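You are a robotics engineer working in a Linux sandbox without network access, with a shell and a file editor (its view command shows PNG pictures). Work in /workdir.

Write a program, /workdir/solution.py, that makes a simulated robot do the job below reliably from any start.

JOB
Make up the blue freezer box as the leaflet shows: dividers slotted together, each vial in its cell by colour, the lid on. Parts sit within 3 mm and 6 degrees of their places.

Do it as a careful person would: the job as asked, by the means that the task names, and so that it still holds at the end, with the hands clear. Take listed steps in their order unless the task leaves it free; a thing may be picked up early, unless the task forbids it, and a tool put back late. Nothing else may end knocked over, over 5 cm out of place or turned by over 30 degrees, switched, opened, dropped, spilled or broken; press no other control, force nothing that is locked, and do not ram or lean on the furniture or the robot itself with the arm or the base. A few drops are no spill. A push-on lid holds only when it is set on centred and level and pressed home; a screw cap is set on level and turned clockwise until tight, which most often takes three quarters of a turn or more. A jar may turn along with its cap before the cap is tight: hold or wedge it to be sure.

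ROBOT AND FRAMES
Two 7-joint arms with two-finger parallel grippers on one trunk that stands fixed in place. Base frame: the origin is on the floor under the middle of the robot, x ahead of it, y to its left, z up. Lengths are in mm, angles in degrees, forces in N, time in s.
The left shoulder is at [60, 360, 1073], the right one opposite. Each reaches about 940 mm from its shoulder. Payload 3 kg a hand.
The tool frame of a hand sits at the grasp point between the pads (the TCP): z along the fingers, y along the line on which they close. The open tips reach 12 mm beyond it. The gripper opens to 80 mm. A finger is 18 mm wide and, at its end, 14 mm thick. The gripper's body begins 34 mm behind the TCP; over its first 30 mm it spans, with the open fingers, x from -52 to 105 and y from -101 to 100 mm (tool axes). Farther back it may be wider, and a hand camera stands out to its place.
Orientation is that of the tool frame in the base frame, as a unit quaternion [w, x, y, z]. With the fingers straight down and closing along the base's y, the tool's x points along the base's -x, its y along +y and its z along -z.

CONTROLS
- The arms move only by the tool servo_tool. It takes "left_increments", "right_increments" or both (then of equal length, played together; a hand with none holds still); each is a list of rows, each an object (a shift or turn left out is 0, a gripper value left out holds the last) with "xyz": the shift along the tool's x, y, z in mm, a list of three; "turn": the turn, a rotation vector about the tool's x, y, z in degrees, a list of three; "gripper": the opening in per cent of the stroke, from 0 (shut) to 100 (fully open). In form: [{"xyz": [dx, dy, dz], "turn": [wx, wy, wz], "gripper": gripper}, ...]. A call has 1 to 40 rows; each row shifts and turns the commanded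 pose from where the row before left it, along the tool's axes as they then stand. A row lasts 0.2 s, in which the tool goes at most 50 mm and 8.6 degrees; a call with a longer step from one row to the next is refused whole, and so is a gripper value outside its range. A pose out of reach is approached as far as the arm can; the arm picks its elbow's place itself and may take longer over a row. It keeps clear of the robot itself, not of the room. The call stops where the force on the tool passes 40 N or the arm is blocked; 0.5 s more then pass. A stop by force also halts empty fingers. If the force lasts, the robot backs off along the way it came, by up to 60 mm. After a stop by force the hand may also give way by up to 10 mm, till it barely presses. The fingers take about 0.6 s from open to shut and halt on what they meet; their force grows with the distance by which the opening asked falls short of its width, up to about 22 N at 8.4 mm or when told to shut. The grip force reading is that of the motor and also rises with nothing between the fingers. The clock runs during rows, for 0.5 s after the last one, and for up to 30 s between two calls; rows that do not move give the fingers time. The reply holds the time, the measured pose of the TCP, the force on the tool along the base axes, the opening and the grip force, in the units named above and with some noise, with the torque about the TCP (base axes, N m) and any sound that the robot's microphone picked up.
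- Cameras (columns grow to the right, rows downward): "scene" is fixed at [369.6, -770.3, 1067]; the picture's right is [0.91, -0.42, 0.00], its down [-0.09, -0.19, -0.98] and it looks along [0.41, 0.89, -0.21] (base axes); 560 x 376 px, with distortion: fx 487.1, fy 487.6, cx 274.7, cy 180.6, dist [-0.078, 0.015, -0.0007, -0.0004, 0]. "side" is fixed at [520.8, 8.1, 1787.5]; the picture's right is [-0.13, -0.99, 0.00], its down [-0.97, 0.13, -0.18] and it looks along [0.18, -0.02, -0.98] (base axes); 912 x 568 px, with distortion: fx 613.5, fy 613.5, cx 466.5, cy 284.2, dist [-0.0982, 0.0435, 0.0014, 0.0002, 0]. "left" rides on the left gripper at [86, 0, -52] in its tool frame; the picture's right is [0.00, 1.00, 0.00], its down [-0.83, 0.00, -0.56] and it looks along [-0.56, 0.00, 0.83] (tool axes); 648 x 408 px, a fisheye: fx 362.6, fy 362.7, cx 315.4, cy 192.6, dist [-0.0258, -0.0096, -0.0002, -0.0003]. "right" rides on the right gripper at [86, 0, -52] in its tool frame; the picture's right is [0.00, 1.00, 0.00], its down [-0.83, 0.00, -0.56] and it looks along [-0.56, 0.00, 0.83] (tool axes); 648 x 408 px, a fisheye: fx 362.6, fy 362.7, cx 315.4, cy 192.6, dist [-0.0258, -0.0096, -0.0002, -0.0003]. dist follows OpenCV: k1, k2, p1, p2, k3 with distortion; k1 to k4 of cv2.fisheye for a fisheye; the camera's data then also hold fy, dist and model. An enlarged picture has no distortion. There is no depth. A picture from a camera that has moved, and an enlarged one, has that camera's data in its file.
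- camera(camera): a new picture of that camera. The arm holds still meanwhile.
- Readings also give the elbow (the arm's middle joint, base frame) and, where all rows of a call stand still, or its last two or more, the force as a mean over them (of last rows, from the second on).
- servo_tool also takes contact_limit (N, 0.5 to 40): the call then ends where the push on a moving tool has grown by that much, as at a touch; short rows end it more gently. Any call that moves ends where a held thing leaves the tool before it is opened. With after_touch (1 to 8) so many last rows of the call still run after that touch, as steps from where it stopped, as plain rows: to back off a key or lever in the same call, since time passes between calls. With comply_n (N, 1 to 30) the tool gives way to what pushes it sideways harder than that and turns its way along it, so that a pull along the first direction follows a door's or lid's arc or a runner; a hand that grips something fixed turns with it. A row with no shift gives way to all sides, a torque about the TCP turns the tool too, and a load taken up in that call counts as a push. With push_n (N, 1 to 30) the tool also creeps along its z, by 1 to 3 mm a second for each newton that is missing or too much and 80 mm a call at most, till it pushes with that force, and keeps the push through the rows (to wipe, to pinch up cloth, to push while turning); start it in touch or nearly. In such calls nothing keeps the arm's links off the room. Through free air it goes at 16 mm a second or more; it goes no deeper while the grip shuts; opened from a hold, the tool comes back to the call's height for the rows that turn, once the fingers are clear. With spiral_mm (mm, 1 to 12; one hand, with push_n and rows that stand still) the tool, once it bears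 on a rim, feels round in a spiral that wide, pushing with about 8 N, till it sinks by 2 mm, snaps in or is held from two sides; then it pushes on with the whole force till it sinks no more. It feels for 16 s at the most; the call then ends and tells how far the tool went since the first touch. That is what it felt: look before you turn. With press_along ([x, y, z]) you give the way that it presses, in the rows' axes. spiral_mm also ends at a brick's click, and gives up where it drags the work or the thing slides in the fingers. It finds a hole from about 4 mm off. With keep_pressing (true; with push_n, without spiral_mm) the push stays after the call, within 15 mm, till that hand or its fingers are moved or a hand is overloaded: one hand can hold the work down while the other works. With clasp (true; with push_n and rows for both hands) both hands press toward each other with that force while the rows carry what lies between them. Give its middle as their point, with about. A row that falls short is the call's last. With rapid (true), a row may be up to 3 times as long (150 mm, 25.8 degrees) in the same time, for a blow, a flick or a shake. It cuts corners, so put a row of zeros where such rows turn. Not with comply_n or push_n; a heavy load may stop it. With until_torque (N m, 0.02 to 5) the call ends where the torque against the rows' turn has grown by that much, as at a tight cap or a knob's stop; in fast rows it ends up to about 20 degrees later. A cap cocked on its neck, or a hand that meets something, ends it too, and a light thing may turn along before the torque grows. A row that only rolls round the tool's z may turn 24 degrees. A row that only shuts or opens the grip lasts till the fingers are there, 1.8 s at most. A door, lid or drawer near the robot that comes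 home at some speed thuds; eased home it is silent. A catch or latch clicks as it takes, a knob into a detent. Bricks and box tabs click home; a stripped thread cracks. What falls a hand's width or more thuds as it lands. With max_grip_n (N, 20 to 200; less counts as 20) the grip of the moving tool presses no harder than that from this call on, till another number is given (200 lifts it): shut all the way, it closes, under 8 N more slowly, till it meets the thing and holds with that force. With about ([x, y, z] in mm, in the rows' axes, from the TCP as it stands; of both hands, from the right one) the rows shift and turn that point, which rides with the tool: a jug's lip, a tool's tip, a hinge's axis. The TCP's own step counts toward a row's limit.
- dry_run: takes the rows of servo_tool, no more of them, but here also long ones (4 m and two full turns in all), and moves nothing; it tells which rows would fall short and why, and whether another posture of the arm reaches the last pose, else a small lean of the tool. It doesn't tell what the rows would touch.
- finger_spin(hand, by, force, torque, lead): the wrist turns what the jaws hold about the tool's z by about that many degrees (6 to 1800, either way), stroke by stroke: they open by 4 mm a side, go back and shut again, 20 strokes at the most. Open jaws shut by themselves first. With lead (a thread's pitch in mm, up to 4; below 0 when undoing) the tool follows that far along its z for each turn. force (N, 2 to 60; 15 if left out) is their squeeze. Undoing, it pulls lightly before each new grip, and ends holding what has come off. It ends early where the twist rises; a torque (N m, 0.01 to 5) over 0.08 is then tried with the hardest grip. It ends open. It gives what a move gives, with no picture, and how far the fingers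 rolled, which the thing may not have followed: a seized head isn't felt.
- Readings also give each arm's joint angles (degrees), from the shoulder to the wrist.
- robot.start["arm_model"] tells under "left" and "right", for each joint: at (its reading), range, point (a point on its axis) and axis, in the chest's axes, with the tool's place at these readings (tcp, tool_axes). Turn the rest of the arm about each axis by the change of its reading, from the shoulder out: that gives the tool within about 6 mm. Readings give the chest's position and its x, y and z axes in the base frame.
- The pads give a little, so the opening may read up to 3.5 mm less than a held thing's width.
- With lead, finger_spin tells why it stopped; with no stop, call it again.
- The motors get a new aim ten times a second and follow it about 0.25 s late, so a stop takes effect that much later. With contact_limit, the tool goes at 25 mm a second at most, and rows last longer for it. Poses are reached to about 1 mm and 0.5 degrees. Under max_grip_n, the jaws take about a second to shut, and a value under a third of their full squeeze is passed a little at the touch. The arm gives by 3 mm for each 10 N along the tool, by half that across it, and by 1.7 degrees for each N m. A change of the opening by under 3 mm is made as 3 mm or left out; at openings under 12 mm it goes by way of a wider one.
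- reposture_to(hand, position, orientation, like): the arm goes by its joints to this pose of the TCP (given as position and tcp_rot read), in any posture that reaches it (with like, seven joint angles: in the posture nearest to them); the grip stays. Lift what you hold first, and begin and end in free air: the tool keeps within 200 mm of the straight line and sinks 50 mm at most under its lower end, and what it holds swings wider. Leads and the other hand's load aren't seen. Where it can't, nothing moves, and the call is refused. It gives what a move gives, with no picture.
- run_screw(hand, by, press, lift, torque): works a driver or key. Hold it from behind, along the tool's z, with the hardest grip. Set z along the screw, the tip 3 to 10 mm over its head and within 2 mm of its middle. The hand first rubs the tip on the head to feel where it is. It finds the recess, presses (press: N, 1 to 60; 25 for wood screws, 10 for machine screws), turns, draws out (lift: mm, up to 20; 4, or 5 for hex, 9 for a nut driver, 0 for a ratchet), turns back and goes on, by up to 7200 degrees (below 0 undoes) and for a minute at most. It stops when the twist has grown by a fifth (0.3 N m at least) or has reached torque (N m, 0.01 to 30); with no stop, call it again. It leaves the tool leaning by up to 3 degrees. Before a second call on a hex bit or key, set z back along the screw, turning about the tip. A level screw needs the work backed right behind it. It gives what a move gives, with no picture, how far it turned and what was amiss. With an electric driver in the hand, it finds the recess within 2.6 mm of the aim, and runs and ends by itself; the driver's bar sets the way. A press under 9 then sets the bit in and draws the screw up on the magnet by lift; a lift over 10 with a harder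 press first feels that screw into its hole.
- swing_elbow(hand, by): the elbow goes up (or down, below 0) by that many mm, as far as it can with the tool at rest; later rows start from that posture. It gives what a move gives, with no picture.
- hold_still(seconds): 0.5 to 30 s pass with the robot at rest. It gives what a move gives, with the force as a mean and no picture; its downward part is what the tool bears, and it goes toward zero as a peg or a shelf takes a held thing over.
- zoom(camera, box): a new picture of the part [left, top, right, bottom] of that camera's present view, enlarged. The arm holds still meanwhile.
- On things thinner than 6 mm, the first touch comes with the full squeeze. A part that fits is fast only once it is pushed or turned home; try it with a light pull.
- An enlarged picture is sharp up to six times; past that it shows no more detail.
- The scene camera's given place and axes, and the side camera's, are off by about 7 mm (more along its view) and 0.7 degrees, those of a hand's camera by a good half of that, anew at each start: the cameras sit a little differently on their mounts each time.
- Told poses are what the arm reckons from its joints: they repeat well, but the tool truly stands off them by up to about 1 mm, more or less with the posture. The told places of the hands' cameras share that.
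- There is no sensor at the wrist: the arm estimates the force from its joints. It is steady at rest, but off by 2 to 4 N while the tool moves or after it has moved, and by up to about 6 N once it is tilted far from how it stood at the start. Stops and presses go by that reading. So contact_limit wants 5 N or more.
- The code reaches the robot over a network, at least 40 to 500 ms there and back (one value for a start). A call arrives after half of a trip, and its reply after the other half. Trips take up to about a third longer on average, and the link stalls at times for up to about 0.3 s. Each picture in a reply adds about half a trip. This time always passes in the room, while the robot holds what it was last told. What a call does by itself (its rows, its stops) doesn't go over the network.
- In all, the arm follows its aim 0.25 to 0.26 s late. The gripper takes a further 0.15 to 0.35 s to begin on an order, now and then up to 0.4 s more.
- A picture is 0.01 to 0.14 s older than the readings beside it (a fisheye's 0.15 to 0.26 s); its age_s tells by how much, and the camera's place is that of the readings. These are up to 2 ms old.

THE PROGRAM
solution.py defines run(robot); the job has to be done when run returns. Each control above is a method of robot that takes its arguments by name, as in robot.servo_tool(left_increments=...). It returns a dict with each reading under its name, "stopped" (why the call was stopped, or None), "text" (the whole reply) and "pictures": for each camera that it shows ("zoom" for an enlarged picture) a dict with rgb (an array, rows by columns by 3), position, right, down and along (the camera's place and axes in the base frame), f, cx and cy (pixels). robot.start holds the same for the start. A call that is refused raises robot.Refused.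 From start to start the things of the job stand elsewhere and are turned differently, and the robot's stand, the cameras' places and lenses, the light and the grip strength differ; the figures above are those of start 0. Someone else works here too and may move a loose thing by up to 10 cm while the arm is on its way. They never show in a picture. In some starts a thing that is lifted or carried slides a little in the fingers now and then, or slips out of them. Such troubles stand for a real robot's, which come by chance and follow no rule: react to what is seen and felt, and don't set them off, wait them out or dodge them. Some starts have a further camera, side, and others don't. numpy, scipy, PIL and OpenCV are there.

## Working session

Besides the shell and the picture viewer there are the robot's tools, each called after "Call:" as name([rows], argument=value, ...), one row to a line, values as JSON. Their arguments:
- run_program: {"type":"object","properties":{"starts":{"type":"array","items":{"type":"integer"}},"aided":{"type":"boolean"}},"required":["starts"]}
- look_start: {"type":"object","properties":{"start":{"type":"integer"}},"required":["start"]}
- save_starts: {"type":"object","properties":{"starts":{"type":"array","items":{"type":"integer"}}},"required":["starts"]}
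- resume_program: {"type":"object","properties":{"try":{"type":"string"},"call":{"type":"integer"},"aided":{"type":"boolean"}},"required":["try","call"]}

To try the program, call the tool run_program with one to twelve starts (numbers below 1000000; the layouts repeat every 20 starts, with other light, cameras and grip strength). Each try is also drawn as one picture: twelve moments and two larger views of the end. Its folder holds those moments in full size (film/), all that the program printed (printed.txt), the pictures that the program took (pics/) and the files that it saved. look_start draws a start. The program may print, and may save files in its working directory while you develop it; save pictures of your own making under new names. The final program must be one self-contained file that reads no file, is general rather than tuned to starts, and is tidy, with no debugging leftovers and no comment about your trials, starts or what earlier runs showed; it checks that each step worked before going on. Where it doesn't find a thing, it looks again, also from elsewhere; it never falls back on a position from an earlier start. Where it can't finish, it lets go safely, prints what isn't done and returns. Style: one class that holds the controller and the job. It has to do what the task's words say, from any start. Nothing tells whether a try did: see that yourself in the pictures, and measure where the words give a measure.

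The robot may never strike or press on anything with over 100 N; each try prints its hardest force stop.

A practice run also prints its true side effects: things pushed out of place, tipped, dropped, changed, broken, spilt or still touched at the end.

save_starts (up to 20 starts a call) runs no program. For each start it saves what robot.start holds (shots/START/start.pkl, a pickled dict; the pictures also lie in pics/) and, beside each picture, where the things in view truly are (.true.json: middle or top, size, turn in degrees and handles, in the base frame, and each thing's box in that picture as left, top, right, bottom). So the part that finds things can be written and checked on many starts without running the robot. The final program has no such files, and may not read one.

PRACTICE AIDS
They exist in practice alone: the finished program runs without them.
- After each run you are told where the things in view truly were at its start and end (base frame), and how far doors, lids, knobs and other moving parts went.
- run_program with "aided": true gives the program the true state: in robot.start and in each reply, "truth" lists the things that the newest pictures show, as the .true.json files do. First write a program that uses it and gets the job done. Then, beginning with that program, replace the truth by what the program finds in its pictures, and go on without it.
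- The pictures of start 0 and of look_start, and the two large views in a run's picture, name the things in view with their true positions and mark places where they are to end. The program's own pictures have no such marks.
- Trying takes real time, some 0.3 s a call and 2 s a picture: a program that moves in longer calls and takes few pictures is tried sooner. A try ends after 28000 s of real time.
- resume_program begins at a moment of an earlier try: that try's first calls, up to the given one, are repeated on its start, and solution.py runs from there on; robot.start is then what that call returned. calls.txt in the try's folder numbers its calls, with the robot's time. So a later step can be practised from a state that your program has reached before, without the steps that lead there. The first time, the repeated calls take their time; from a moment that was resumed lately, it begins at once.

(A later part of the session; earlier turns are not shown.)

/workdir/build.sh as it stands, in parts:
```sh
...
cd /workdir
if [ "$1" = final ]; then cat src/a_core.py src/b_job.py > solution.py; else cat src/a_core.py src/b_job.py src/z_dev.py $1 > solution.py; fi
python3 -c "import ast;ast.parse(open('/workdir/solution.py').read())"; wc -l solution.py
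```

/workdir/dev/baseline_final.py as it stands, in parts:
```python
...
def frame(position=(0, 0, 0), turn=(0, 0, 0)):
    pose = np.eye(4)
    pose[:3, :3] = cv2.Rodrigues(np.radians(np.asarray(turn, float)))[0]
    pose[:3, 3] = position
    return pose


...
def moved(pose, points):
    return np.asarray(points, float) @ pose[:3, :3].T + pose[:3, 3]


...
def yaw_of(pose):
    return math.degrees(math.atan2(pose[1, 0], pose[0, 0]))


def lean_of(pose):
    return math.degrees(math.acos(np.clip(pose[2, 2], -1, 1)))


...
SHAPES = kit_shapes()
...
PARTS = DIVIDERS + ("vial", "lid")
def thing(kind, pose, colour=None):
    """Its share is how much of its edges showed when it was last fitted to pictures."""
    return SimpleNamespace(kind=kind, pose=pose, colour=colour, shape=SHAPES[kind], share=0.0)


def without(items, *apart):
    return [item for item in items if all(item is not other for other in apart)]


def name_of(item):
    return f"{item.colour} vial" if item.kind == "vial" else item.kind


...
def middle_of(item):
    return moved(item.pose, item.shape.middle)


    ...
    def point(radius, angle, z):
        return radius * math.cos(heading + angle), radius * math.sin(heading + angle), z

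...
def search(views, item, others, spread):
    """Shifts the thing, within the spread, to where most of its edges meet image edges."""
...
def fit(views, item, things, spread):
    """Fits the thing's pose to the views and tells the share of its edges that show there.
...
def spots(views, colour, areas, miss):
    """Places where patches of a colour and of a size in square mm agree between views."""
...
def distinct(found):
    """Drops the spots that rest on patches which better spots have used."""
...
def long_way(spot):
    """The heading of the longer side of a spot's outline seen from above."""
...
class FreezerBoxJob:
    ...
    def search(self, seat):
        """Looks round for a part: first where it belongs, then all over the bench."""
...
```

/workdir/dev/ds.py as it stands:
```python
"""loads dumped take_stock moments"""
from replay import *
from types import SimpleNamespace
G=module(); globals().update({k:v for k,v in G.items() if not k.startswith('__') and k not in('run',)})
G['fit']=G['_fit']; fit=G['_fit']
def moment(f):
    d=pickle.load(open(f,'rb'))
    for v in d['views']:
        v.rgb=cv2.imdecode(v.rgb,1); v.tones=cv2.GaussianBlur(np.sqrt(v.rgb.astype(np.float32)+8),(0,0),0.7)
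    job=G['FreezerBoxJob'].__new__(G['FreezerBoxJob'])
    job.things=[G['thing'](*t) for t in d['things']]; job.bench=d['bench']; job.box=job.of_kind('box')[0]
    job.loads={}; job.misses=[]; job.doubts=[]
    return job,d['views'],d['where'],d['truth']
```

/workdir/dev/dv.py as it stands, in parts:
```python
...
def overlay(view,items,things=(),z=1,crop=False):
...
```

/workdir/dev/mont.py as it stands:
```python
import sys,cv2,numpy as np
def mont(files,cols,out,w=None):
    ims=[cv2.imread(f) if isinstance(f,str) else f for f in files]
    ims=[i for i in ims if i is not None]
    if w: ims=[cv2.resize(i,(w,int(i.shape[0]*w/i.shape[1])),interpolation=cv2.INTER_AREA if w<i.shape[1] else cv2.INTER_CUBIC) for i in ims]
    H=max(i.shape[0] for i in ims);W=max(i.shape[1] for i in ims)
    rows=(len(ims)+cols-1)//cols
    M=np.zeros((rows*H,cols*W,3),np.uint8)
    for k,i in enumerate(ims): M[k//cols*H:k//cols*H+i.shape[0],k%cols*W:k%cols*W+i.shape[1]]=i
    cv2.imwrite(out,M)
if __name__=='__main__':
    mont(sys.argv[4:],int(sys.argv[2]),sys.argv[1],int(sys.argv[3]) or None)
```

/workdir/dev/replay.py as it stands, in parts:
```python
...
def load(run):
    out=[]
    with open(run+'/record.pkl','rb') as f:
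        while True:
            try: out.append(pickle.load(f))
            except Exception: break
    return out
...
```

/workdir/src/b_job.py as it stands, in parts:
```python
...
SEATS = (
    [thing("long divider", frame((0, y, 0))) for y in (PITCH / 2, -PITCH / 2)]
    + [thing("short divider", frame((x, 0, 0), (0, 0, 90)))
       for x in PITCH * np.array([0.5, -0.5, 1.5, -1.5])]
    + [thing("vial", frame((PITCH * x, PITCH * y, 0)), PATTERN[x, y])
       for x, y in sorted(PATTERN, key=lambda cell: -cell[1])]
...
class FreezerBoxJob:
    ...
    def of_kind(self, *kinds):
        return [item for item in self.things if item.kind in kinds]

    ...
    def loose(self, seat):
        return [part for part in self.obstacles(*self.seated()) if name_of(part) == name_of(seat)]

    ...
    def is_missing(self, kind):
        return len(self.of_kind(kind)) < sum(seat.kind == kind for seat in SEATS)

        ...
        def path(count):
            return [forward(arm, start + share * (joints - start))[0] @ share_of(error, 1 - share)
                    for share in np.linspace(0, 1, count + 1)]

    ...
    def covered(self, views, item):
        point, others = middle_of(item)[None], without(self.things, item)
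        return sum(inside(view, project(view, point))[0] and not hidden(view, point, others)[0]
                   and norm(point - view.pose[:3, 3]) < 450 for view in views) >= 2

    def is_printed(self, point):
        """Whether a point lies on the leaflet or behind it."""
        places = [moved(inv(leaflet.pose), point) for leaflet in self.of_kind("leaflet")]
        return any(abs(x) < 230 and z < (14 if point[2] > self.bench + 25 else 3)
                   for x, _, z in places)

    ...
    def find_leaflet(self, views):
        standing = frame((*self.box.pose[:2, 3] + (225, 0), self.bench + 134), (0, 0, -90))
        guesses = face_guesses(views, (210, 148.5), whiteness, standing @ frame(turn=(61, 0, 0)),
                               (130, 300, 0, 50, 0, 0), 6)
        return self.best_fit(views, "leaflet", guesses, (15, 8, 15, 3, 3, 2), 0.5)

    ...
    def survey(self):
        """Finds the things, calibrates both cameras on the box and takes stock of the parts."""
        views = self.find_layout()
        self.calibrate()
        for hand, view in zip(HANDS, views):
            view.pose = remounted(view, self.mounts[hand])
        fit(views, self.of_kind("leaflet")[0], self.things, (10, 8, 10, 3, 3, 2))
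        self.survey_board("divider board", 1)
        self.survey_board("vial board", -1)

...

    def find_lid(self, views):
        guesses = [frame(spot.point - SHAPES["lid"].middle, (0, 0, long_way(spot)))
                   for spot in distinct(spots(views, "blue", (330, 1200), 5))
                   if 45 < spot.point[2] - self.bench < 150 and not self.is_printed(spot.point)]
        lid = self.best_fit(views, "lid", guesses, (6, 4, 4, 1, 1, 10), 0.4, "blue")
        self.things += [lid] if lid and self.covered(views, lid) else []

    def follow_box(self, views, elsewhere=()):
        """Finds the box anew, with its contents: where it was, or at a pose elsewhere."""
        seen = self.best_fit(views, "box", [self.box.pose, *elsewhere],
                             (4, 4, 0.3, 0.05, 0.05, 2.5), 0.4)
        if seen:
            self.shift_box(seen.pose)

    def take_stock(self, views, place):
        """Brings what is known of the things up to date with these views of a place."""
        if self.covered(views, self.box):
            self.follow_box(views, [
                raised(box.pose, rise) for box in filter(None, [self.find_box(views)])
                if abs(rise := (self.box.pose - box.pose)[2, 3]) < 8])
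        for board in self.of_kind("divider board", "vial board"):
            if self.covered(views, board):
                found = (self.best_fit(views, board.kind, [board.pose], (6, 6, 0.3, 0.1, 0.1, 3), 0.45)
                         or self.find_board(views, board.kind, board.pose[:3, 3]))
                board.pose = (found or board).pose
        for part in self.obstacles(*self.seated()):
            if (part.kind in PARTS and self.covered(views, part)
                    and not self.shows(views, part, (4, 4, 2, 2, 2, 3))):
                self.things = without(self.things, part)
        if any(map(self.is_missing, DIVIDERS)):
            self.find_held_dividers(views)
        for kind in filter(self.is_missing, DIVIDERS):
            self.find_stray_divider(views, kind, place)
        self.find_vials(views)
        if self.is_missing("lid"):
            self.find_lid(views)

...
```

```bash
cd /workdir && python3 - <<'EOF'
p='src/b_job.py'; s=open(p).read()
a=s.index('    def find_lid(self, views):'); b=s.index('    def follow_box(')
s=s[:a]+'''    def find_lid(self, views):
        """Finds the lid by its handle. The fewer views agree on that, the better it has to fit."""
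        for spot in distinct(spots(views, "blue", (330, 1200), 5)):
            lid = thing("lid", frame(spot.point - SHAPES["lid"].middle, (0, 0, long_way(spot))), "blue")
            others = without(self.things, *self.of_kind("lid"))
            if (45 < spot.point[2] - self.bench < 150 and not self.is_printed(spot.point)
                    and fit(views, lid, others, (6, 4, 4, 1, 1, 10)) > 0.8 - 0.1 * spot.rank
                    and self.covered(views, lid)):
                self.things = others + [lid]
                return

'''+s[b:]
s=s.replace('''        if self.is_missing("lid"):
            self.find_lid(views)''','''        if self.is_missing("lid") or self.loose(SEATS[-1]):
            self.find_lid(views)''')
open(p,'w').write(s)
EOF
cd dev && cat > t51.py <<'EOF'
"""whole stock-taking on the recorded surveys: phantoms and misses"""
from ds import *
import glob
for f in sorted(glob.glob('/workdir/ds/*_0.pkl'))[int(sys.argv[1])::2]:
    job,views,place,truth=moment(f); job.take_stock(views,place)
    j2,views,place,truth=moment(f.replace('_0.pkl','_1.pkl'))
    job.things+=j2.of_kind('vial board'); job.take_stock(views,place)
    out=[]; T=[t for t in truth if any(k in t['name'] for k in PARTS) and 'board' not in t['name']]
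    worst=0
    for p in job.of_kind(*PARTS):
        c=moved(p.pose,(0,0,{'vial':31,'lid':33}.get(p.kind,20)))
        off=min([norm(c-t['centre']) for t in T if name_of(p) in t['name'] or (p.kind=='lid' and 'lid' in t['name'])]+[999])
        worst=max(worst,off)
        if off>3: out.append(f'{name_of(p)} off {off:.0f} q {p.share:.2f}')
    n=len(job.of_kind(*PARTS))
    print(os.path.basename(f)[:-6],n,f'{worst:.1f}',out,'minq',{k:round(min([p.share for p in job.of_kind(k)]+[9]),2) for k in PARTS},flush=True)
EOF
time (for i in 0 1; do OMP_NUM_THREADS=1 python3 t51.py $i > /tmp/t51_$i.txt & done; wait); cat /tmp/t51_?.txt | wc -l; cat /tmp/t51_?.txt | awk '$2!=14 || $3>3' | cut -c1-220
```

```text
68
021_start23 14 3.3 ['yellow vial off 3 q 0.72', 'red vial off 3 q 0.72'] minq {'long divider': np.float64(0.8), 'short divider': np.float64(0.75), 'vial': np.float64(0.67), 'lid': np.float64(0.67)}
024_start23 14 3.5 ['short divider off 3 q 0.74', 'short divider off 3 q 0.74', 'yellow vial off 4 q 0.76', 'red vial off 3 q 0.72'] minq {'long divider': np.float64(0.8), 'short divider': np.float64(0.74), 'vial': np.fl
025_start105 14 3.5 ['red vial off 3 q 0.69'] minq {'long divider': np.float64(0.84), 'short divider': np.float64(0.82), 'vial': np.float64(0.69), 'lid': np.float64(0.64)}
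025_start110 16 403.5 ['red vial off 403 q 0.67', 'yellow vial off 390 q 0.60'] minq {'long divider': np.float64(0.78), 'short divider': np.float64(0.72), 'vial': np.float64(0.6), 'lid': np.float64(0.74)}
real	3m16.147s
user	6m18.703s
sys	0m7.828s
```

```bash
cd /workdir/dev && cat plan_all.py | head -60
```

```text
"""offline planner check on truth"""
import sys,io,contextlib
from replay import module
from dv import *
G=module(); globals().update({k:G[k] for k in ('thing','SEATS','FreezerBoxJob','HANDLING','GRASPS')})
BOX={0:(768,0),1:(618,50),16:(618,50),2:(718,100),17:(718,100),19:(718,100),3:(818,-50),4:(668,100),5:(668,100),6:(668,0),13:(668,0),7:(768,-50),8:(768,-50),9:(718,-50),10:(818,150),11:(768,100),12:(768,150),14:(718,0),15:(668,50),18:(818,50)}
def world(s,heading=180):
    st=pickle.load(open(f'/workdir/shots/{s}/start.pkl','rb'))
    job=FreezerBoxJob(SimpleNamespace(start=st)); job.bench=740
    job.box=thing('box',frame((*BOX[s],762),(0,0,-90)))
    job.things=[job.box,thing('leaflet',frame((BOX[s][0]+235,BOX[s][1],875),(0,0,-90))@frame(turn=(61,0,0)))]
    T=truth(s)
    for t in T:
        n,c,y=t['name'],t['centre'],t['yaw']
        if n.endswith('board'): job.things.append(thing(n,frame((*c[:2],740),(0,0,y))))
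        elif n.endswith('divider'): job.things.append(thing(n,frame((*c[:2],750),(0,0,y))))
        elif n=='box lid': job.things.append(thing('lid',frame((*c[:2],750),(0,0,y)),'blue'))
        elif n.endswith('vial'):
            job.things.append(thing('vial',frame(c,(0,0,heading))@frame(turn=(0,t['tilt'],0))@frame((0,0,-31)),n.split()[0]))
    for kind in ('vial board','divider board'):
        if not job.of_kind(kind):
            f=[f for f in sorted(glob.glob('/workdir/runs/*/end.pkl')) if int(f.split('start')[1].split('/')[0])%20==s and 'start40' not in f]
            if f: job.things+=[thing(*t) for t in pickle.load(open(f[-1],'rb'))['things'] if t[0]==kind]
    return job
def desc(p): return f"{p.hand[0]}{lean_of(p.tool@FINGERS_DOWN):.0f}"+(f"/{lean_of(p.put.tool@FINGERS_DOWN):.0f}g{p.put.gap:.0f}" if hasattr(p,'put') else '')+f"c{p.cost:.1f}"
if __name__=='__main__':
  for s in map(int,sys.argv[1:]):
    job=world(s); out=[]; t0=time.time()
    # lying vials: pick the heading that is free of the boards
    for v in job.of_kind('vial'):
        if lean_of(v.pose)>45:
            c=moved(v.pose,(0,0,31)); l=lean_of(v.pose)
            opts=[frame(c,(0,0,h))@frame(turn=(0,l,0))@frame((0,0,-31)) for h in range(0,360,15)]
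            ok=[p for p in opts if clearance(moved(p,[(0,0,z) for z in range(0,63,6)]),job.obstacles(v),-1e9,8)>-1] or opts
            v.pose=ok[np.random.default_rng(s).integers(len(ok))]; out.append(f'[{v.colour} lies {np.degrees(np.arctan2(v.pose[1,2],v.pose[0,2])):.0f}]')
    for seat in SEATS:
        goal=job.box.pose@seat.pose; parts=job.loose(seat)
        if not parts: out.append('-'); job.things.append(thing(seat.kind,goal,seat.colour)); continue
        t=time.time(); p=job.plan_fetch(parts,goal)
        if p is None: out.append(seat.kind[:2]+':NONE'); parts[0].pose=goal; continue
        direct=hasattr(p,'put') and norm((p.put.tool@inv(p.grasp.pose)-goal)[:3,3])<1
        out.append(seat.kind[:2]+':'+('' if direct else 'RELAY ')+desc(p)+(f'({time.time()-t:.0f}s)' if time.time()-t>4 else '')); p.part.pose=goal
    print(s,BOX[s],' '.join(out),f'{time.time()-t0:.0f}s',flush=True)
```

```bash
cd /workdir/dev && cat > t52.py <<'EOF'
from ds import *
from mont import mont
import glob
f='/workdir/ds/025_start110_0.pkl'
job,views,place,truth=moment(f); job.take_stock(views,place)
for v in job.of_kind('vial'): print(v.colour,middle_of(v),lean_of(v.pose),v.share,moved(inv(job.of_kind('leaflet')[0].pose),middle_of(v)))
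for g in sorted(glob.glob('/workdir/ds/*0_0.pkl')):
    n=int(g.split('start')[1].split('_')[0])
    if n%20==10:
        L=[t for t in pickle.load(open(g,'rb'))['things'] if t[0]=='leaflet'][0][1]; print(g[-20:],L[:3,3],yaw_of(L),lean_of(L))
L=job.of_kind('leaflet')[0]
mont([overlay(G,v,L,job.things,crop=False) for v in views],2,'/tmp/m.png')
EOF
python3 t52.py; grep leaflet ../runs/025_start110/log.txt | cut -c1-170
```

```text
red [1020.34  261.89  798.91] 54.87763817883997 0.6690399718042653 [  13.95 -105.4    89.35]
yellow [1016.03  235.8   806.61] 0.41730484714157434 0.5970854771911818 [ 40.41 -98.85  93.32]
ds/018_start70_0.pkl [1048.45  238.84  881.67] -97.09788130402481 59.83838721187428
ds/018_start90_0.pkl [1049.08  239.26  880.93] -96.84579305047127 59.97760532754294
ds/021_start30_0.pkl [1046.6   238.84  881.65] -96.95155356974035 59.74597984834381
s/025_start110_0.pkl [1150.66  255.68  846.49] -98.9002344915304 60.438070454705006
s/027_start130_0.pkl [1046.47  239.48  883.93] -98.12016572164877 59.286193405382114
s/027_start150_0.pkl [1049.55  239.34  880.65] -97.8350252119048 59.465997276779845
s/027_start170_0.pkl [1049.08  241.29  882.  ] -97.03171432586619 60.06265270843346
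s/027_start210_0.pkl [1048.36  239.64  880.78] -97.20290899576118 59.92060783857978
   [10] fit find_leaflet  leaflet n=2 q=0.70 at [1053.44  250.2   872.21] yaw -99.9 lean 61.9 d [-5.53  7.89  2.15] [ 0.83 -4.14 -0.87]
   [10] fit find_leaflet  leaflet n=2 q=0.52 at [1041.64  205.67  878.04] yaw -99.1 lean 62.0 d [-4.05  4.48 20.34] [ 1.02 -1.27 -0.25]
   [10] fit find_leaflet  leaflet n=2 q=0.52 at [1071.23  212.9   869.64] yaw -88.7 lean 64.1 d [2.16 3.78 4.25] [ 3.16 -1.11 -3.2 ]
   [10] fit find_leaflet  leaflet n=2 q=0.51 at [1034.07  163.48  878.65] yaw -99.4 lean 62.4 d [-6.99  6.75 17.48] [1.41 2.48 1.53]
   [10] fit find_leaflet  leaflet n=2 q=0.53 at [1113.99  252.73  860.89] yaw -116.7 lean 61.6 d [ 1.54 -0.59 -5.9 ] [ 0.49 -2.21  4.53]
   [10] fit find_leaflet  leaflet n=2 q=0.72 at [1151.66  249.38  849.43] yaw -98.8 lean 60.2 d [  2.79 -10.39 -11.87] [-0.77  0.61  0.21]
   [48] fit survey  leaflet n=2 q=0.63 at [1150.66  255.68  846.49] yaw -98.9 lean 60.4 d [-6.06 -3.53  0.22] [ 0.21 -0.23  0.11]
```

View /tmp/m.png

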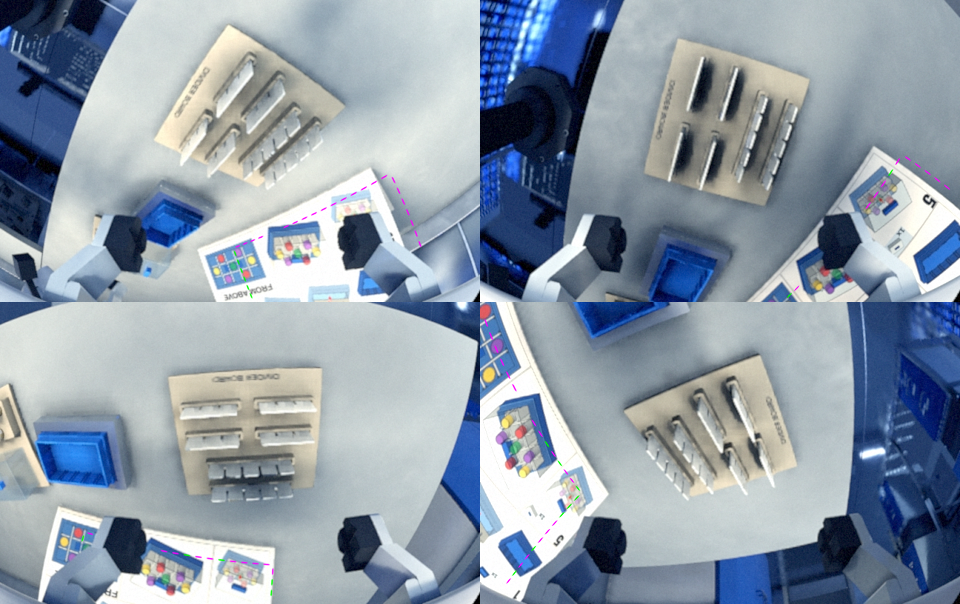

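```bash
cd /workdir && python3 - <<'EOF'
import glob,re,numpy as np,collections
L=collections.defaultdict(list)
for f in sorted(glob.glob('runs/01[89]_*/log.txt')+glob.glob('runs/02[1457]_*/log.txt')):
    s=int(f.split('start')[1].split('/')[0]); fits=[];fin=None
    for l in open(f):
        m=re.search(r'fit (\S+)  leaflet n=\d q=([\d.]+) at \[(.*?)\] yaw (\S+) lean (\S+)',l)
        if m:
            r=(float(m[2]),np.array(m[3].split(),float),float(m[4]),float(m[5]))
            if m[1]=='survey': fin=r;break
            fits.append(r)
    fits.sort(key=lambda r:-r[0]); b=fits[0]
    o=[r for r in fits if np.linalg.norm(r[1]-b[1])>40]
    L[s%20].append(f"{s}: q{b[0]:.2f} z{b[1][2]:.0f} alt {'%.2f z%.0f'%(o[0][0],o[0][1][2]) if o else '-'} fin {fin[0]:.2f} {fin[1].round().astype(int).tolist()} {fin[2]:.0f} {fin[3]:.0f}")
for k in sorted(L): 
    for x in L[k][:5]: print(k,x)
EOF
```

```text
0 80: q0.69 z881 alt 0.44 z883 fin 0.78 [1016, -66, 879] -88 59
0 100: q0.77 z874 alt 0.55 z875 fin 0.76 [1014, -64, 884] -88 60
1 61: q0.78 z881 alt 0.68 z881 fin 0.73 [855, 39, 883] -82 60
1 41: q0.75 z876 alt 0.65 z877 fin 0.72 [862, 34, 878] -82 60
1 61: q0.76 z873 alt 0.69 z881 fin 0.69 [862, 36, 876] -83 60
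1 81: q0.72 z871 alt 0.63 z869 fin 0.77 [858, 35, 882] -84 60
1 101: q0.72 z875 alt 0.56 z877 fin 0.83 [856, 38, 883] -82 60
2 62: q0.78 z867 alt 0.66 z866 fin 0.80 [968, 142, 881] -83 60
2 102: q0.75 z874 alt 0.69 z876 fin 0.87 [967, 144, 882] -83 60
3 63: q0.75 z879 alt 0.60 z879 fin 0.84 [1003, 58, 882] -90 59
3 3: q0.68 z881 alt 0.46 z882 fin 0.76 [1003, 61, 883] -89 59
3 63: q0.75 z879 alt 0.61 z879 fin 0.84 [1003, 58, 882] -90 59
3 83: q0.73 z881 alt 0.56 z882 fin 0.77 [1003, 60, 882] -89 60
3 23: q0.77 z875 alt 0.63 z876 fin 0.74 [1002, 58, 882] -89 60
4 64: q0.77 z873 alt 0.54 z874 fin 0.82 [909, 39, 881] -86 60
4 24: q0.90 z878 alt 0.62 z878 fin 0.75 [908, 41, 880] -86 59
4 24: q0.90 z878 alt 0.59 z878 fin 0.75 [908, 41, 880] -86 59
4 104: q0.66 z867 alt 0.54 z866 fin 0.75 [908, 41, 879] -85 60
5 65: q0.78 z871 alt 0.58 z873 fin 0.83 [873, 42, 882] -84 58
5 105: q0.81 z881 alt 0.62 z882 fin 0.83 [871, 33, 882] -84 61
6 86: q0.84 z877 alt 0.70 z878 fin 0.76 [890, 3, 881] -85 61
6 106: q0.73 z868 alt 0.52 z868 fin 0.72 [892, 4, 881] -85 60
7 107: q0.75 z879 alt 0.54 z877 fin 0.78 [983, -145, 881] -79 59
8 28: q0.83 z878 alt 0.66 z878 fin 0.81 [1000, -125, 882] -85 59
8 48: q0.75 z874 alt 0.54 z878 fin 0.81 [1001, -125, 881] -85 60
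8 208: q0.73 z876 alt 0.49 z875 fin 0.80 [1000, -127, 880] -86 59
9 109: q0.80 z880 alt 0.62 z881 fin 0.78 [955, 9, 881] -96 60
10 70: q0.69 z875 alt 0.63 z859 fin 0.75 [1048, 239, 882] -97 60
10 90: q0.68 z874 alt 0.48 z877 fin 0.75 [1049, 239, 881] -97 60
10 30: q0.60 z876 alt 0.58 z864 fin 0.73 [1047, 239, 882] -97 60
10 110: q0.72 z849 alt 0.70 z872 fin 0.63 [1151, 256, 846] -99 60
10 130: q0.67 z877 alt 0.49 z878 fin 0.78 [1046, 239, 884] -98 59
11 11: q0.80 z877 alt 0.53 z875 fin 0.78 [1007, 7, 880] -94 59
11 31: q0.74 z874 alt 0.57 z872 fin 0.76 [1012, 7, 874] -92 60
12 52: q0.68 z872 alt 0.49 z869 fin 0.83 [977, 121, 881] -79 60
12 112: q0.86 z875 alt 0.69 z875 fin 0.87 [977, 126, 881] -77 60
13 33: q0.86 z877 alt 0.55 z863 fin 0.72 [888, 101, 881] -79 60
13 53: q0.76 z878 alt 0.59 z877 fin 0.78 [896, 102, 877] -81 60
14 74: q0.74 z875 alt 0.58 z874 fin 0.84 [939, 41, 882] -84 59
15 95: q0.78 z875 alt 0.62 z875 fin 0.75 [902, -37, 879] -96 60
15 95: q0.78 z875 alt 0.63 z875 fin 0.76 [902, -37, 879] -96 60
15 55: q0.74 z880 alt 0.52 z879 fin 0.77 [908, -37, 880] -96 60
15 115: q0.83 z877 alt 0.54 z872 fin 0.83 [905, -36, 882] -96 60
16 36: q0.79 z882 alt 0.67 z885 fin 0.82 [863, 50, 879] -101 60
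16 56: q0.71 z872 alt 0.53 z870 fin 0.76 [860, 49, 881] -101 60
17 77: q0.79 z876 alt 0.61 z876 fin 0.71 [931, 98, 881] -96 60
17 77: q0.78 z876 alt 0.61 z876 fin 0.76 [930, 94, 881] -98 60
17 57: q0.79 z882 alt 0.64 z882 fin 0.71 [931, 95, 881] -98 60
18 78: q0.73 z876 alt 0.63 z877 fin 0.69 [1060, 42, 880] -99 60
18 98: q0.79 z880 alt 0.63 z880 fin 0.75 [1058, 43, 881] -98 60
18 38: q0.84 z880 alt 0.67 z881 fin 0.83 [1059, 45, 881] -99 60
18 38: q0.85 z880 alt 0.68 z880 fin 0.84 [1059, 45, 881] -98 60
18 118: q0.82 z884 alt 0.66 z884 fin 0.80 [1058, 44, 881] -98 60
19 79: q0.84 z865 alt 0.55 z874 fin 0.71 [935, 44, 877] -94 60
19 39: q0.66 z870 alt 0.46 z872 fin 0.73 [935, 46, 875] -94 60
19 59: q0.85 z884 alt 0.65 z885 fin 0.81 [931, 46, 880] -94 60
```

```bash
cd /workdir && python3 - <<'EOF'
import glob,re,numpy as np,collections
C=collections.Counter(); first=[]
for f in sorted(glob.glob('runs/01[5-9]_*/log.txt')+glob.glob('runs/02[1457]_*/log.txt')):
    s=int(f.split('start')[1].split('/')[0]); fits=[];fin=None
    for l in open(f):
        m=re.search(r'fit (\S+)  leaflet n=\d q=([\d.]+) at \[(.*?)\] yaw (\S+) lean (\S+)',l)
        if m:
            r=(float(m[2]),np.array(m[3].split(),float),float(m[4]),float(m[5]))
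            if m[1]=='survey': fin=r;break
            fits.append(r)
    if len(fits)!=6: continue
    k=int(np.argmax([r[0] for r in fits])); C[k]+=1
    d=np.linalg.norm(fits[0][1]-fits[k][1])
    if d>15: print(f[5:18],'best',k,[(r[0],r[1].round().astype(int).tolist(),r[2]) for r in (fits[0],fits[k],fin)])
print(C)
EOF
```

```text
025_start110/ best 5 [(0.7, [1053, 250, 872], -99.9), (0.72, [1152, 249, 849], -98.8), (0.63, [1151, 256, 846], -98.9)]
Counter({0: 88, 5: 2, 1: 1, 2: 1})
```

```bash
cd /workdir && python3 - <<'EOF'
p='src/b_job.py'; s=open(p).read()
s=s.replace("(130, 300, 0, 50, 0, 0), 6)","(130, 300, 0, 50, 0, 0), 1)")
open(p,'w').write(s)
EOF
for s in 130 150 170 210; do echo == $s; awk '/fit pick blue lid/{n++} n>=2' runs/027_start$s/log.txt | grep -v "box n=" | cut -c1-190 | sed -n 7,24p; done
```

```text
== 130
   [540] t=689.2 servo left [818.5, 151.2, 920.8] w 43.3 F [-0.7, 1.1, -1.3]  
   [541] t=690.0 servo left [818.6, 151.8, 911.9] w 43.3 F [-0.3, 0.9, -1.2]  
   [544] fit measure_load blue lid n=2 q=0.54 at [816.92 151.64 845.1 ] yaw -90.2 lean 0.5 d [ 0.59 -0.79  0.17] [0.02 0.4  0.29]
   [545] t=694.2 servo left [819.5, 152.7, 867.5] w 43.3 F [-1.2, 0.3, -1.4] {'contact_limit': 12} 
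   [548] fit measure_load blue lid n=2 q=0.57 at [817.84 152.23 801.52] yaw -90.0 lean 0.3 d [0.11 0.05 0.02] [-0.11  0.22  0.19]
   [549] t=696.9 servo left [819.7, 152.6, 864.5] w 43.3 F [0.8, 0.9, -0.3] {'contact_limit': 10} 
   [550] t=697.9 servo left [819.6, 152.8, 862.2] w 43.3 F [-0.9, 1.0, -0.2] {'contact_limit': 10} 
   [551] t=698.8 servo left [819.5, 153.1, 859.5] w 43.3 F [1.2, 0.2, -0.7] {'contact_limit': 10} 
   [552] t=700.4 servo left [819.2, 152.1, 849.2] w 43.3 F [-0.4, 0.9, -0.6] {'contact_limit': 10} 
   [553] t=701.4 servo left [819.1, 151.8, 845.6] w 43.3 F [0.4, 0.3, 1.9] {'contact_limit': 10} 
   [554] t=704.3 servo left [820.3, 151.6, 845.6] w 43.3 F [-6.4, 3.2, 24.3] {'push_n': 25} 
   [555] t=706.9 servo left [820.3, 151.6, 845.7] w 54.3 F [-0.9, -0.2, 0.1]  
   [556] t=708.7 servo left [819.4, 151.5, 894.0] w 54.3 F [0.2, 0.5, -0.7]  
   [557] t=709.6 servo left [820.5, 151.8, 911.6] w 54.3 F [0.4, 2.0, -1.3]  
   [560] fit set_in blue lid n=2 q=0.61 at [818.18 151.72 779.2 ] yaw -90.0 lean 0.2 d [-0.66  0.11  0.48] [-0.02 -0.2  -0.04]
   [561] t=714.5 repos left [430.3, 413.8, 1071.0] w 54.3 F [0.1, 0.3, -0.6]  
   [562] t=717.2 repos right [429.1, -414.0, 1071.2] w 79.4 F [2.4, 0.9, 0.7]  
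The freezer box is made up.
== 150
   [546] t=696.0 servo left [817.7, 150.6, 920.8] w 43.4 F [-1.4, -1.4, -2.0]  
   [547] t=696.8 servo left [818.0, 150.6, 910.8] w 43.4 F [-1.0, -0.8, -1.5]  
   [550] fit measure_load blue lid n=2 q=0.56 at [817.24 152.95 843.6 ] yaw -89.7 lean 1.1 d [-1.58  0.49 -0.23] [-1.18  0.14  0.28]
   [551] t=700.9 servo left [818.4, 149.5, 867.8] w 43.4 F [0.0, -0.7, -1.2] {'contact_limit': 12} 
   [554] fit measure_load blue lid n=2 q=0.66 at [818.45 150.34 801.81] yaw -90.2 lean 1.1 d [ 1.28 -1.47  0.91] [0.9  0.31 0.02]
   [555] t=703.6 servo left [819.6, 150.2, 863.4] w 43.4 F [-0.3, -0.3, -1.3] {'contact_limit': 10} 
   [556] t=704.5 servo left [819.0, 150.2, 861.0] w 43.4 F [-0.2, -0.4, -1.4] {'contact_limit': 10} 
   [557] t=705.5 servo left [818.8, 150.7, 859.0] w 43.4 F [-0.4, -0.6, -1.6] {'contact_limit': 10} 
   [558] t=707.0 servo left [819.1, 150.4, 848.1] w 43.4 F [-0.9, -0.2, -1.8] {'contact_limit': 10} 
   [559] t=708.0 servo left [818.6, 150.2, 845.5] w 43.4 F [-0.5, -0.3, 1.0] {'contact_limit': 10} 
   [560] t=710.9 servo left [819.1, 150.1, 845.3] w 43.4 F [-5.7, 1.8, 24.9] {'push_n': 25} 
   [561] t=712.9 servo left [819.4, 150.6, 845.4] w 54.4 F [-0.5, -0.7, -1.4]  
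   [562] t=714.7 servo left [818.8, 150.6, 893.0] w 54.4 F [-0.4, 0.2, -1.3]  
   [563] t=715.8 servo left [819.2, 149.7, 909.3] w 54.4 F [-0.3, 0.4, 0.0]  
   [566] fit set_in blue lid n=2 q=0.69 at [818.56 149.4  779.12] yaw -90.0 lean 0.5 d [1.35 0.15 1.37] [-0.33  0.36  0.08]
   [567] t=718.3 servo left [818.9, 150.0, 929.4] w 54.4 F [0.8, -0.2, -0.7]  
   [568] t=721.2 repos left [429.7, 414.0, 1070.9] w 54.4 F [0.2, 0.5, -0.4]  
   [569] t=723.9 repos right [429.5, -414.0, 1070.4] w 79.4 F [0.3, -0.6, -0.1]  
== 170
   [527] t=819.3 servo left [818.2, 151.2, 920.1] w 43.5 F [-0.8, 1.7, -1.7]  
   [528] t=820.3 servo left [818.3, 151.5, 911.3] w 43.5 F [0.1, 1.1, -1.0]  
   [531] fit measure_load blue lid n=2 q=0.48 at [816.99 150.45 845.3 ] yaw -89.5 lean 0.8 d [ 1.43 -0.03  1.26] [-0.55  0.64  0.3 ]
   [532] t=825.6 servo left [818.0, 153.9, 866.2] w 43.5 F [-0.4, 0.0, -1.7] {'contact_limit': 12} 
   [535] fit measure_load blue lid n=2 q=0.60 at [817.1  153.62 802.09] yaw -89.8 lean 0.4 d [-1.02 -0.14  0.78] [-0.15  0.18  0.17]
   [536] t=829.6 servo left [818.0, 152.9, 862.8] w 43.5 F [-0.6, 1.1, -2.2] {'contact_limit': 10} 
   [537] t=830.8 servo left [818.7, 152.8, 859.9] w 43.5 F [0.5, -0.3, -2.7] {'contact_limit': 10} 
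   [538] t=832.0 servo left [818.8, 152.9, 857.7] w 43.5 F [0.6, 1.1, -1.7] {'contact_limit': 10} 
   [539] t=833.8 servo left [818.5, 152.6, 846.9] w 43.5 F [-2.3, 1.5, -0.9] {'contact_limit': 10} 
   [540] t=835.0 servo left [818.7, 152.3, 844.7] w 43.5 F [-0.2, 1.3, 2.3] {'contact_limit': 10} 
   [541] t=838.2 servo left [819.5, 152.1, 844.5] w 43.5 F [-6.2, 4.5, 24.7] {'push_n': 25} 
   [542] t=840.3 servo left [819.4, 151.8, 844.4] w 54.3 F [-2.9, 0.5, 1.9]  
   [543] t=842.3 servo left [818.1, 153.0, 891.0] w 54.5 F [-1.8, 1.9, -1.5]  
   [544] t=843.7 servo left [820.7, 151.8, 909.2] w 54.5 F [0.5, 1.2, -0.2]  
   [547] fit set_in blue lid n=2 q=0.59 at [818.34 153.23 778.65] yaw -89.5 lean 0.1 d [-0.4   0.44  0.75] [ 0.08 -0.09  0.41]
   [548] t=847.5 servo left [820.1, 152.4, 929.3] w 54.5 F [0.8, 1.7, -1.8]  
   [549] t=850.6 repos left [430.3, 414.5, 1070.3] w 54.5 F [1.2, 1.4, 0.3]  
   [550] t=853.5 repos right [429.2, -414.4, 1070.3] w 80.0 F [1.2, 1.4, -0.8]  
== 210
   [536] t=701.9 servo left [818.4, 151.2, 920.9] w 43.7 F [-0.7, -2.4, -2.1]  
   [537] t=702.7 servo left [818.5, 151.2, 911.7] w 43.7 F [-0.5, -1.0, -1.1]  
   [540] fit measure_load blue lid n=2 q=0.58 at [818.62 152.12 846.04] yaw -90.5 lean 1.1 d [-0.44  0.77  1.13] [-1.1   0.59  0.09]
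   [541] t=707.0 servo left [817.5, 150.4, 867.4] w 43.7 F [-0.3, 0.1, -1.1] {'contact_limit': 12} 
   [544] fit measure_load blue lid n=2 q=0.61 at [818.69 150.84 801.49] yaw -90.4 lean 0.4 d [ 0.27 -0.34 -0.45] [0.38 0.35 0.08]
   [545] t=710.0 servo left [818.0, 151.8, 864.8] w 43.7 F [0.0, -0.1, -1.7] {'contact_limit': 10} 
   [546] t=711.0 servo left [817.5, 151.8, 862.3] w 43.7 F [-0.4, -0.6, -2.0] {'contact_limit': 10} 
   [547] t=711.9 servo left [817.4, 150.9, 859.8] w 43.7 F [0.4, -1.2, -2.9] {'contact_limit': 10} 
   [548] t=713.5 servo left [817.4, 150.8, 849.4] w 43.7 F [-0.8, -0.4, -2.4] {'contact_limit': 10} 
   [549] t=714.5 servo left [817.1, 151.8, 845.8] w 43.7 F [0.2, -0.7, -1.3] {'contact_limit': 10} 
   [550] t=717.5 servo left [818.8, 150.9, 844.8] w 43.7 F [-7.1, 0.5, 23.7] {'push_n': 25} 
   [551] t=719.8 servo left [818.7, 151.2, 845.0] w 54.7 F [0.2, -0.8, -0.1]  
   [552] t=721.5 servo left [817.9, 151.6, 892.6] w 54.5 F [0.2, -0.6, -0.5]  
   [553] t=722.5 servo left [818.7, 150.6, 910.2] w 54.5 F [-0.1, 0.5, -0.9]  
   [556] fit set_in blue lid n=2 q=0.67 at [818.5  152.12 779.07] yaw -90.2 lean 0.2 d [-0.6   0.32  0.6 ] [-0.13 -0.09 -0.19]
   [557] t=725.2 servo left [818.5, 150.5, 930.7] w 54.5 F [-0.1, 0.2, -1.3]  
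   [558] t=728.1 repos left [429.4, 414.2, 1070.8] w 54.5 F [-0.7, -2.2, -1.4]  
   [559] t=730.9 repos right [430.3, -414.8, 1070.5] w 79.6 F [1.2, 0.6, 0.0]  
```

```bash
cd /workdir && P=runs/026_start210/pics; python3 dev/mont.py /tmp/m.png 3 520 $P/598_zoom.png $P/609_zoom.png $P/629_zoom.png $P/599_zoom.png $P/610_zoom.png $P/630_zoom.png  $P/690_zoom.png $P/691_zoom.png $P/719_zoom.png 2>&1 | grep -v WARN; cat $P/598_zoom.json | head -c 600
```

```text
{"position": [721.5, 151.6, 893.7], "right": [-0.0002, 0.9999, -0.0165], "down": [0.6491, 0.0127, 0.7606], "along": [0.7607, -0.0106, -0.649], "f": 387.5, "cx": 287.3, "cy": 302.0, "age_s": 0.22}
```

View /tmp/m.png

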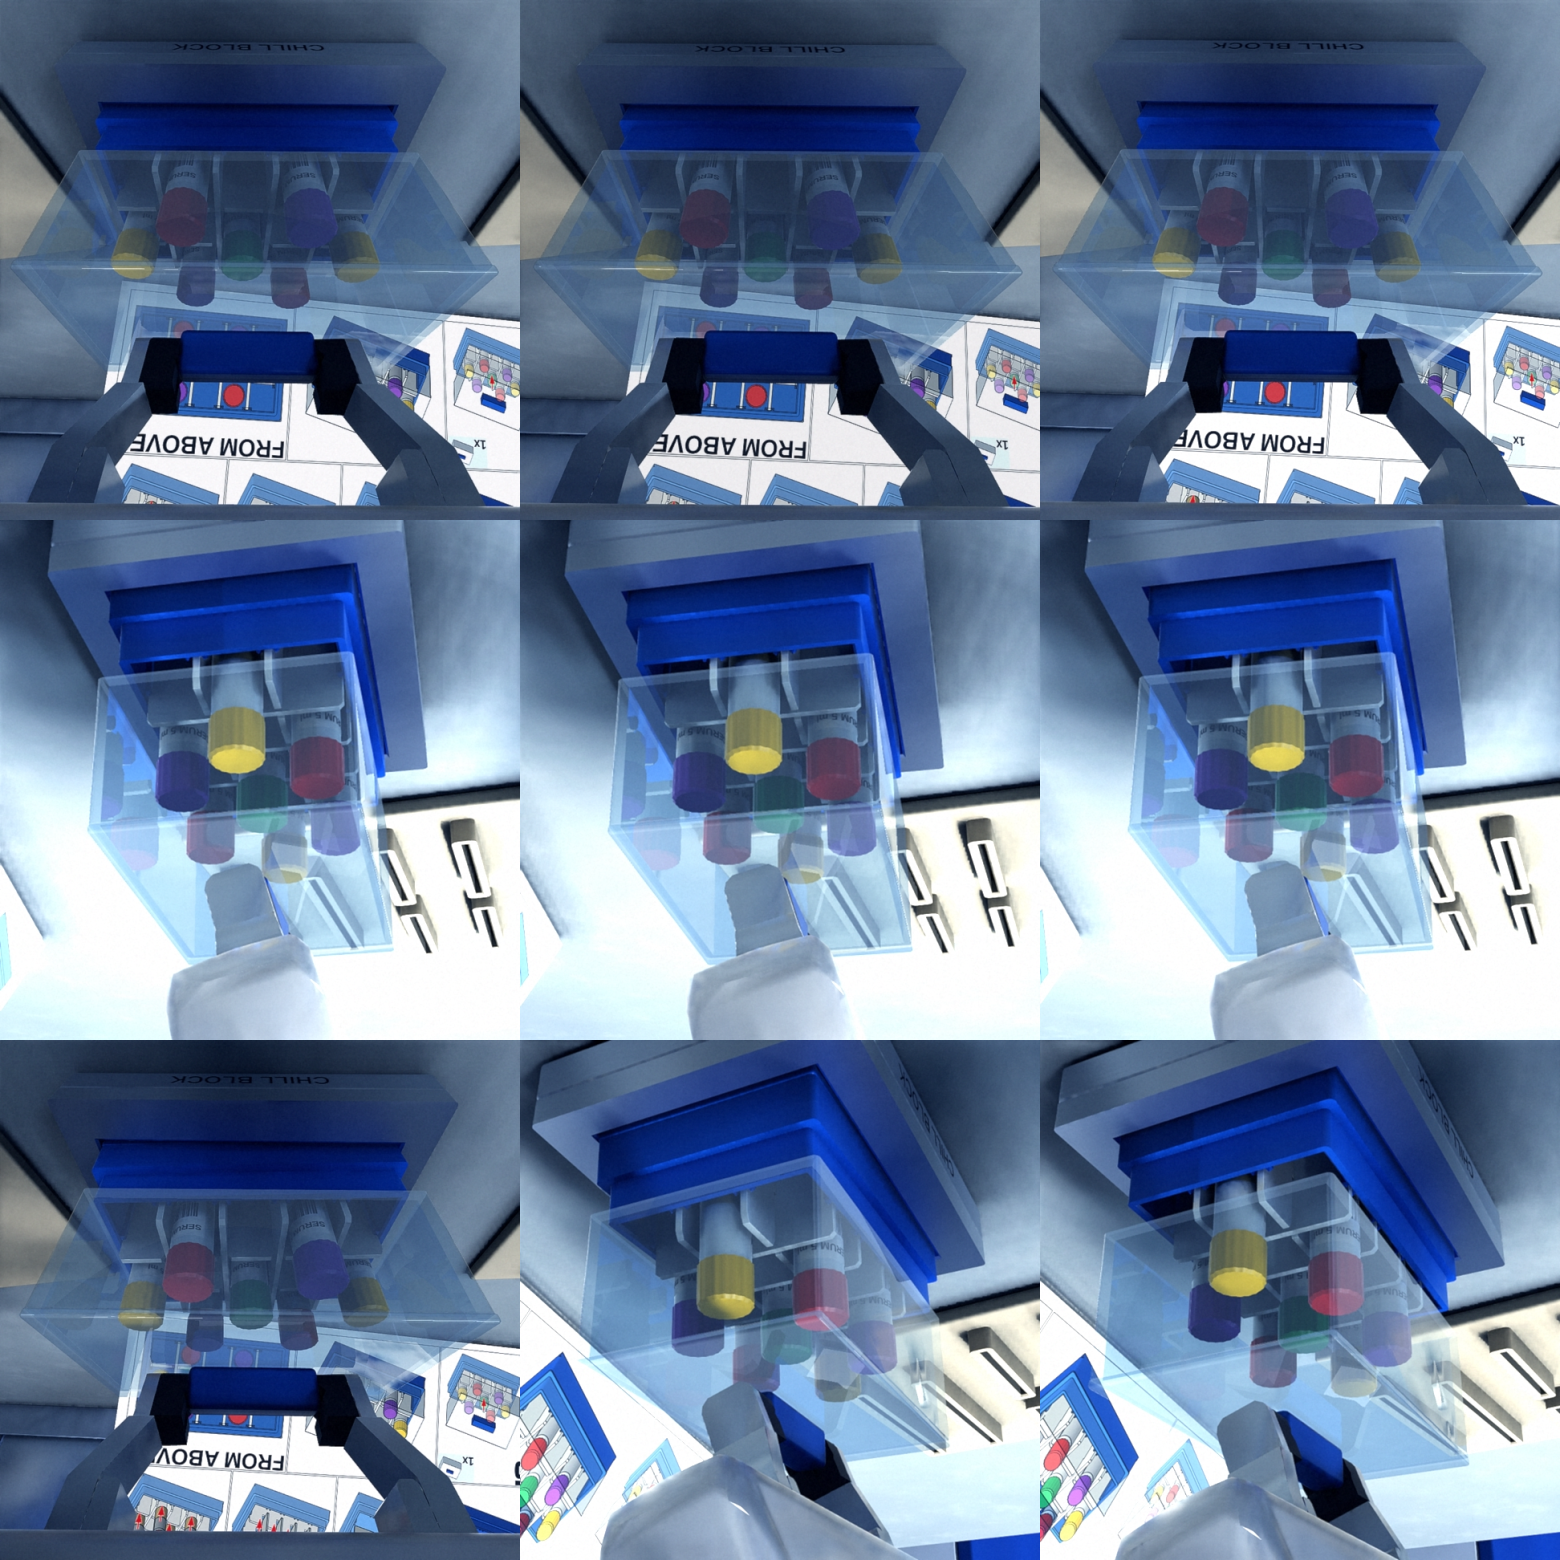

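```bash
cd /workdir && python3 - <<'EOF'
import json,glob,os
for r in ['026_start210','027_start130','027_start150','027_start170','027_start210']:
    fs=sorted(glob.glob(f'runs/{r}/pics/*_zoom.json'),key=lambda f:int(os.path.basename(f).split('_')[0]))
    out=[]
    for f in fs[-(34 if r.startswith('026') else 8):]:
        j=json.load(open(f))
        if abs(j['position'][1]-151)<8 and j['position'][2]<915: out.append((os.path.basename(f)[:3],j['position'][2],round(j['along'][2],3)))
    print(r,out)
EOF
grep -h -B1 "push_n" runs/02[1457]_*/log.txt | grep -v "^--" | python3 -c "
import sys,re,numpy as np
L=[l for l in sys.stdin]; D=[]
for a,b in zip(L[::2],L[1::2]):
    pa,pb=[np.array(re.search(r'(?:left|right) \[(.*?)\]',x)[1].split(','),float) for x in (a,b)]
    F=np.array(re.search(r'F \[(.*?)\]',a)[1].split(','),float)
    D.append((pa[2]-pb[2],F[2]))
D=np.array(D); print(len(D),np.percentile(D,[0,5,50,95,100],axis=0).round(1).T)
"
```

```text
026_start210 [('598', 893.7, -0.649), ('609', 893.8, -0.649), ('619', 892.1, -0.64), ('629', 892.4, -0.64), ('658', 891.7, -0.628), ('668', 891.3, -0.631), ('680', 889.4, -0.614), ('690', 882.0, -0.587), ('714', 885.4, -0.564), ('718', 888.5, -0.581)]
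027_start130 [('597', 896.2, -0.654)]
027_start150 [('603', 893.5, -0.635)]
027_start170 [('586', 893.8, -0.646)]
027_start210 [('593', 893.9, -0.64)]
33 [[ 0.   0.2  0.7  1.6  2. ]
 [-1.6 -1.1  0.4  3.5  3.9]]
```

```bash
cd /workdir && cat > solution.py <<'EOF'
def run(robot):
    s = robot.start
    print({k: s[k] for k in ("left_position", "left_wrist_force", "left_grip_width", "stopped")})
    from scipy.spatial.transform import Rotation
    w, x, y, z = s["left_tcp_rot"]
    R = Rotation.from_quat([x, y, z, w]).as_matrix()
    r = robot.servo_tool(left_increments=[{}] * 12, push_n=25, press_along=(-R[2]).tolist())
    print({k: r[k] for k in ("left_position", "left_wrist_force", "left_grip_width", "stopped")})
EOF
```

```text
(no output)
```

Call:
resume_program(try="026_start210", call=554)

```text
start 210: the program ran to its end; ended at 733 s after 1 calls; force stops 0; side effects: cb lid is still touched; picture: runs/028_start210/film.png
truly, at the start (base frame, mm): long divider middle [824.0, 404.0, 770.0], turned -84.0 degrees; long divider middle [861.0, 407.0, 770.0], turned -84.0 degrees; short divider middle [738.0, 441.0, 770.0], turned -84.0 degrees; short divider middle [746.0, 351.0, 770.0], turned -84.0 degrees; short divider middle [777.0, 444.0, 770.0], turned -84.0 degrees; short divider middle [786.0, 355.0, 770.0], turned -84.0 degrees; red vial middle [739.0, -6.0, 781.0], turned -79.0 degrees; yellow vial middle [747.0, -46.0, 781.0], turned -79.0 degrees; purple vial middle [755.0, -85.0, 781.0], turned -79.0 degrees; green vial middle [763.0, -124.0, 781.0], turned -79.0 degrees; purple vial middle [780.0, -19.0, 781.0], turned -79.0 degrees; red vial middle [788.0, -58.0, 781.0], turned -79.0 degrees; yellow vial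 middle [794.0, -152.0, 771.0], turned 170.0 degrees; box lid middle [867.0, -42.0, 783.0], turned -79.0 degrees; vial board middle [816.0, -53.0, 755.0], turned -79.0 degrees; divider board middle [792.0, 401.0, 751.0], turned -84.0 degrees
truly, at the end (base frame, mm): long divider middle [830.0, 151.0, 782.0], turned -90.0 degrees; long divider middle [807.0, 151.0, 782.0], turned -90.0 degrees; short divider middle [818.0, 117.0, 782.0], turned 180.0 degrees; short divider middle [819.0, 140.0, 782.0], turned 0.0 degrees; short divider middle [819.0, 184.0, 782.0], turned -180.0 degrees; short divider middle [819.0, 162.0, 782.0], turned 0.0 degrees; red vial middle [842.0, 173.0, 793.0], turned -66.0 degrees; yellow vial middle [819.0, 196.0, 793.0], turned -64.0 degrees; purple vial middle [797.0, 173.0, 793.0], turned -36.0 degrees; green vial middle [819.0, 150.0, 793.0], turned -47.0 degrees; purple vial middle [842.0, 129.0, 793.0], turned -19.0 degrees; red vial middle [797.0, 128.0, 793.0], turned -43.0 degrees; yellow vial middle [819.0, 106.0, 793.0], turned -175.0 degrees; box lid middle [820.0, 151.0, 811.0], turned -90.0 degrees; freezer box middle [819.0, 151.0, 775.0], turned -90.0 degrees; chill block middle [818.0, 150.0, 754.0], turned -90.0 degrees
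{'left_position': [818.5, 151.3, 845.4], 'left_wrist_force': [-1.3, -3.2, 1.7], 'left_grip_width': 43.7, 'stopped': None}
{'left_position': [819.3, 150.9, 844.9], 'left_wrist_force': [-11.8, -0.7, 24.6], 'left_grip_width': 43.7, 'stopped': None}
```

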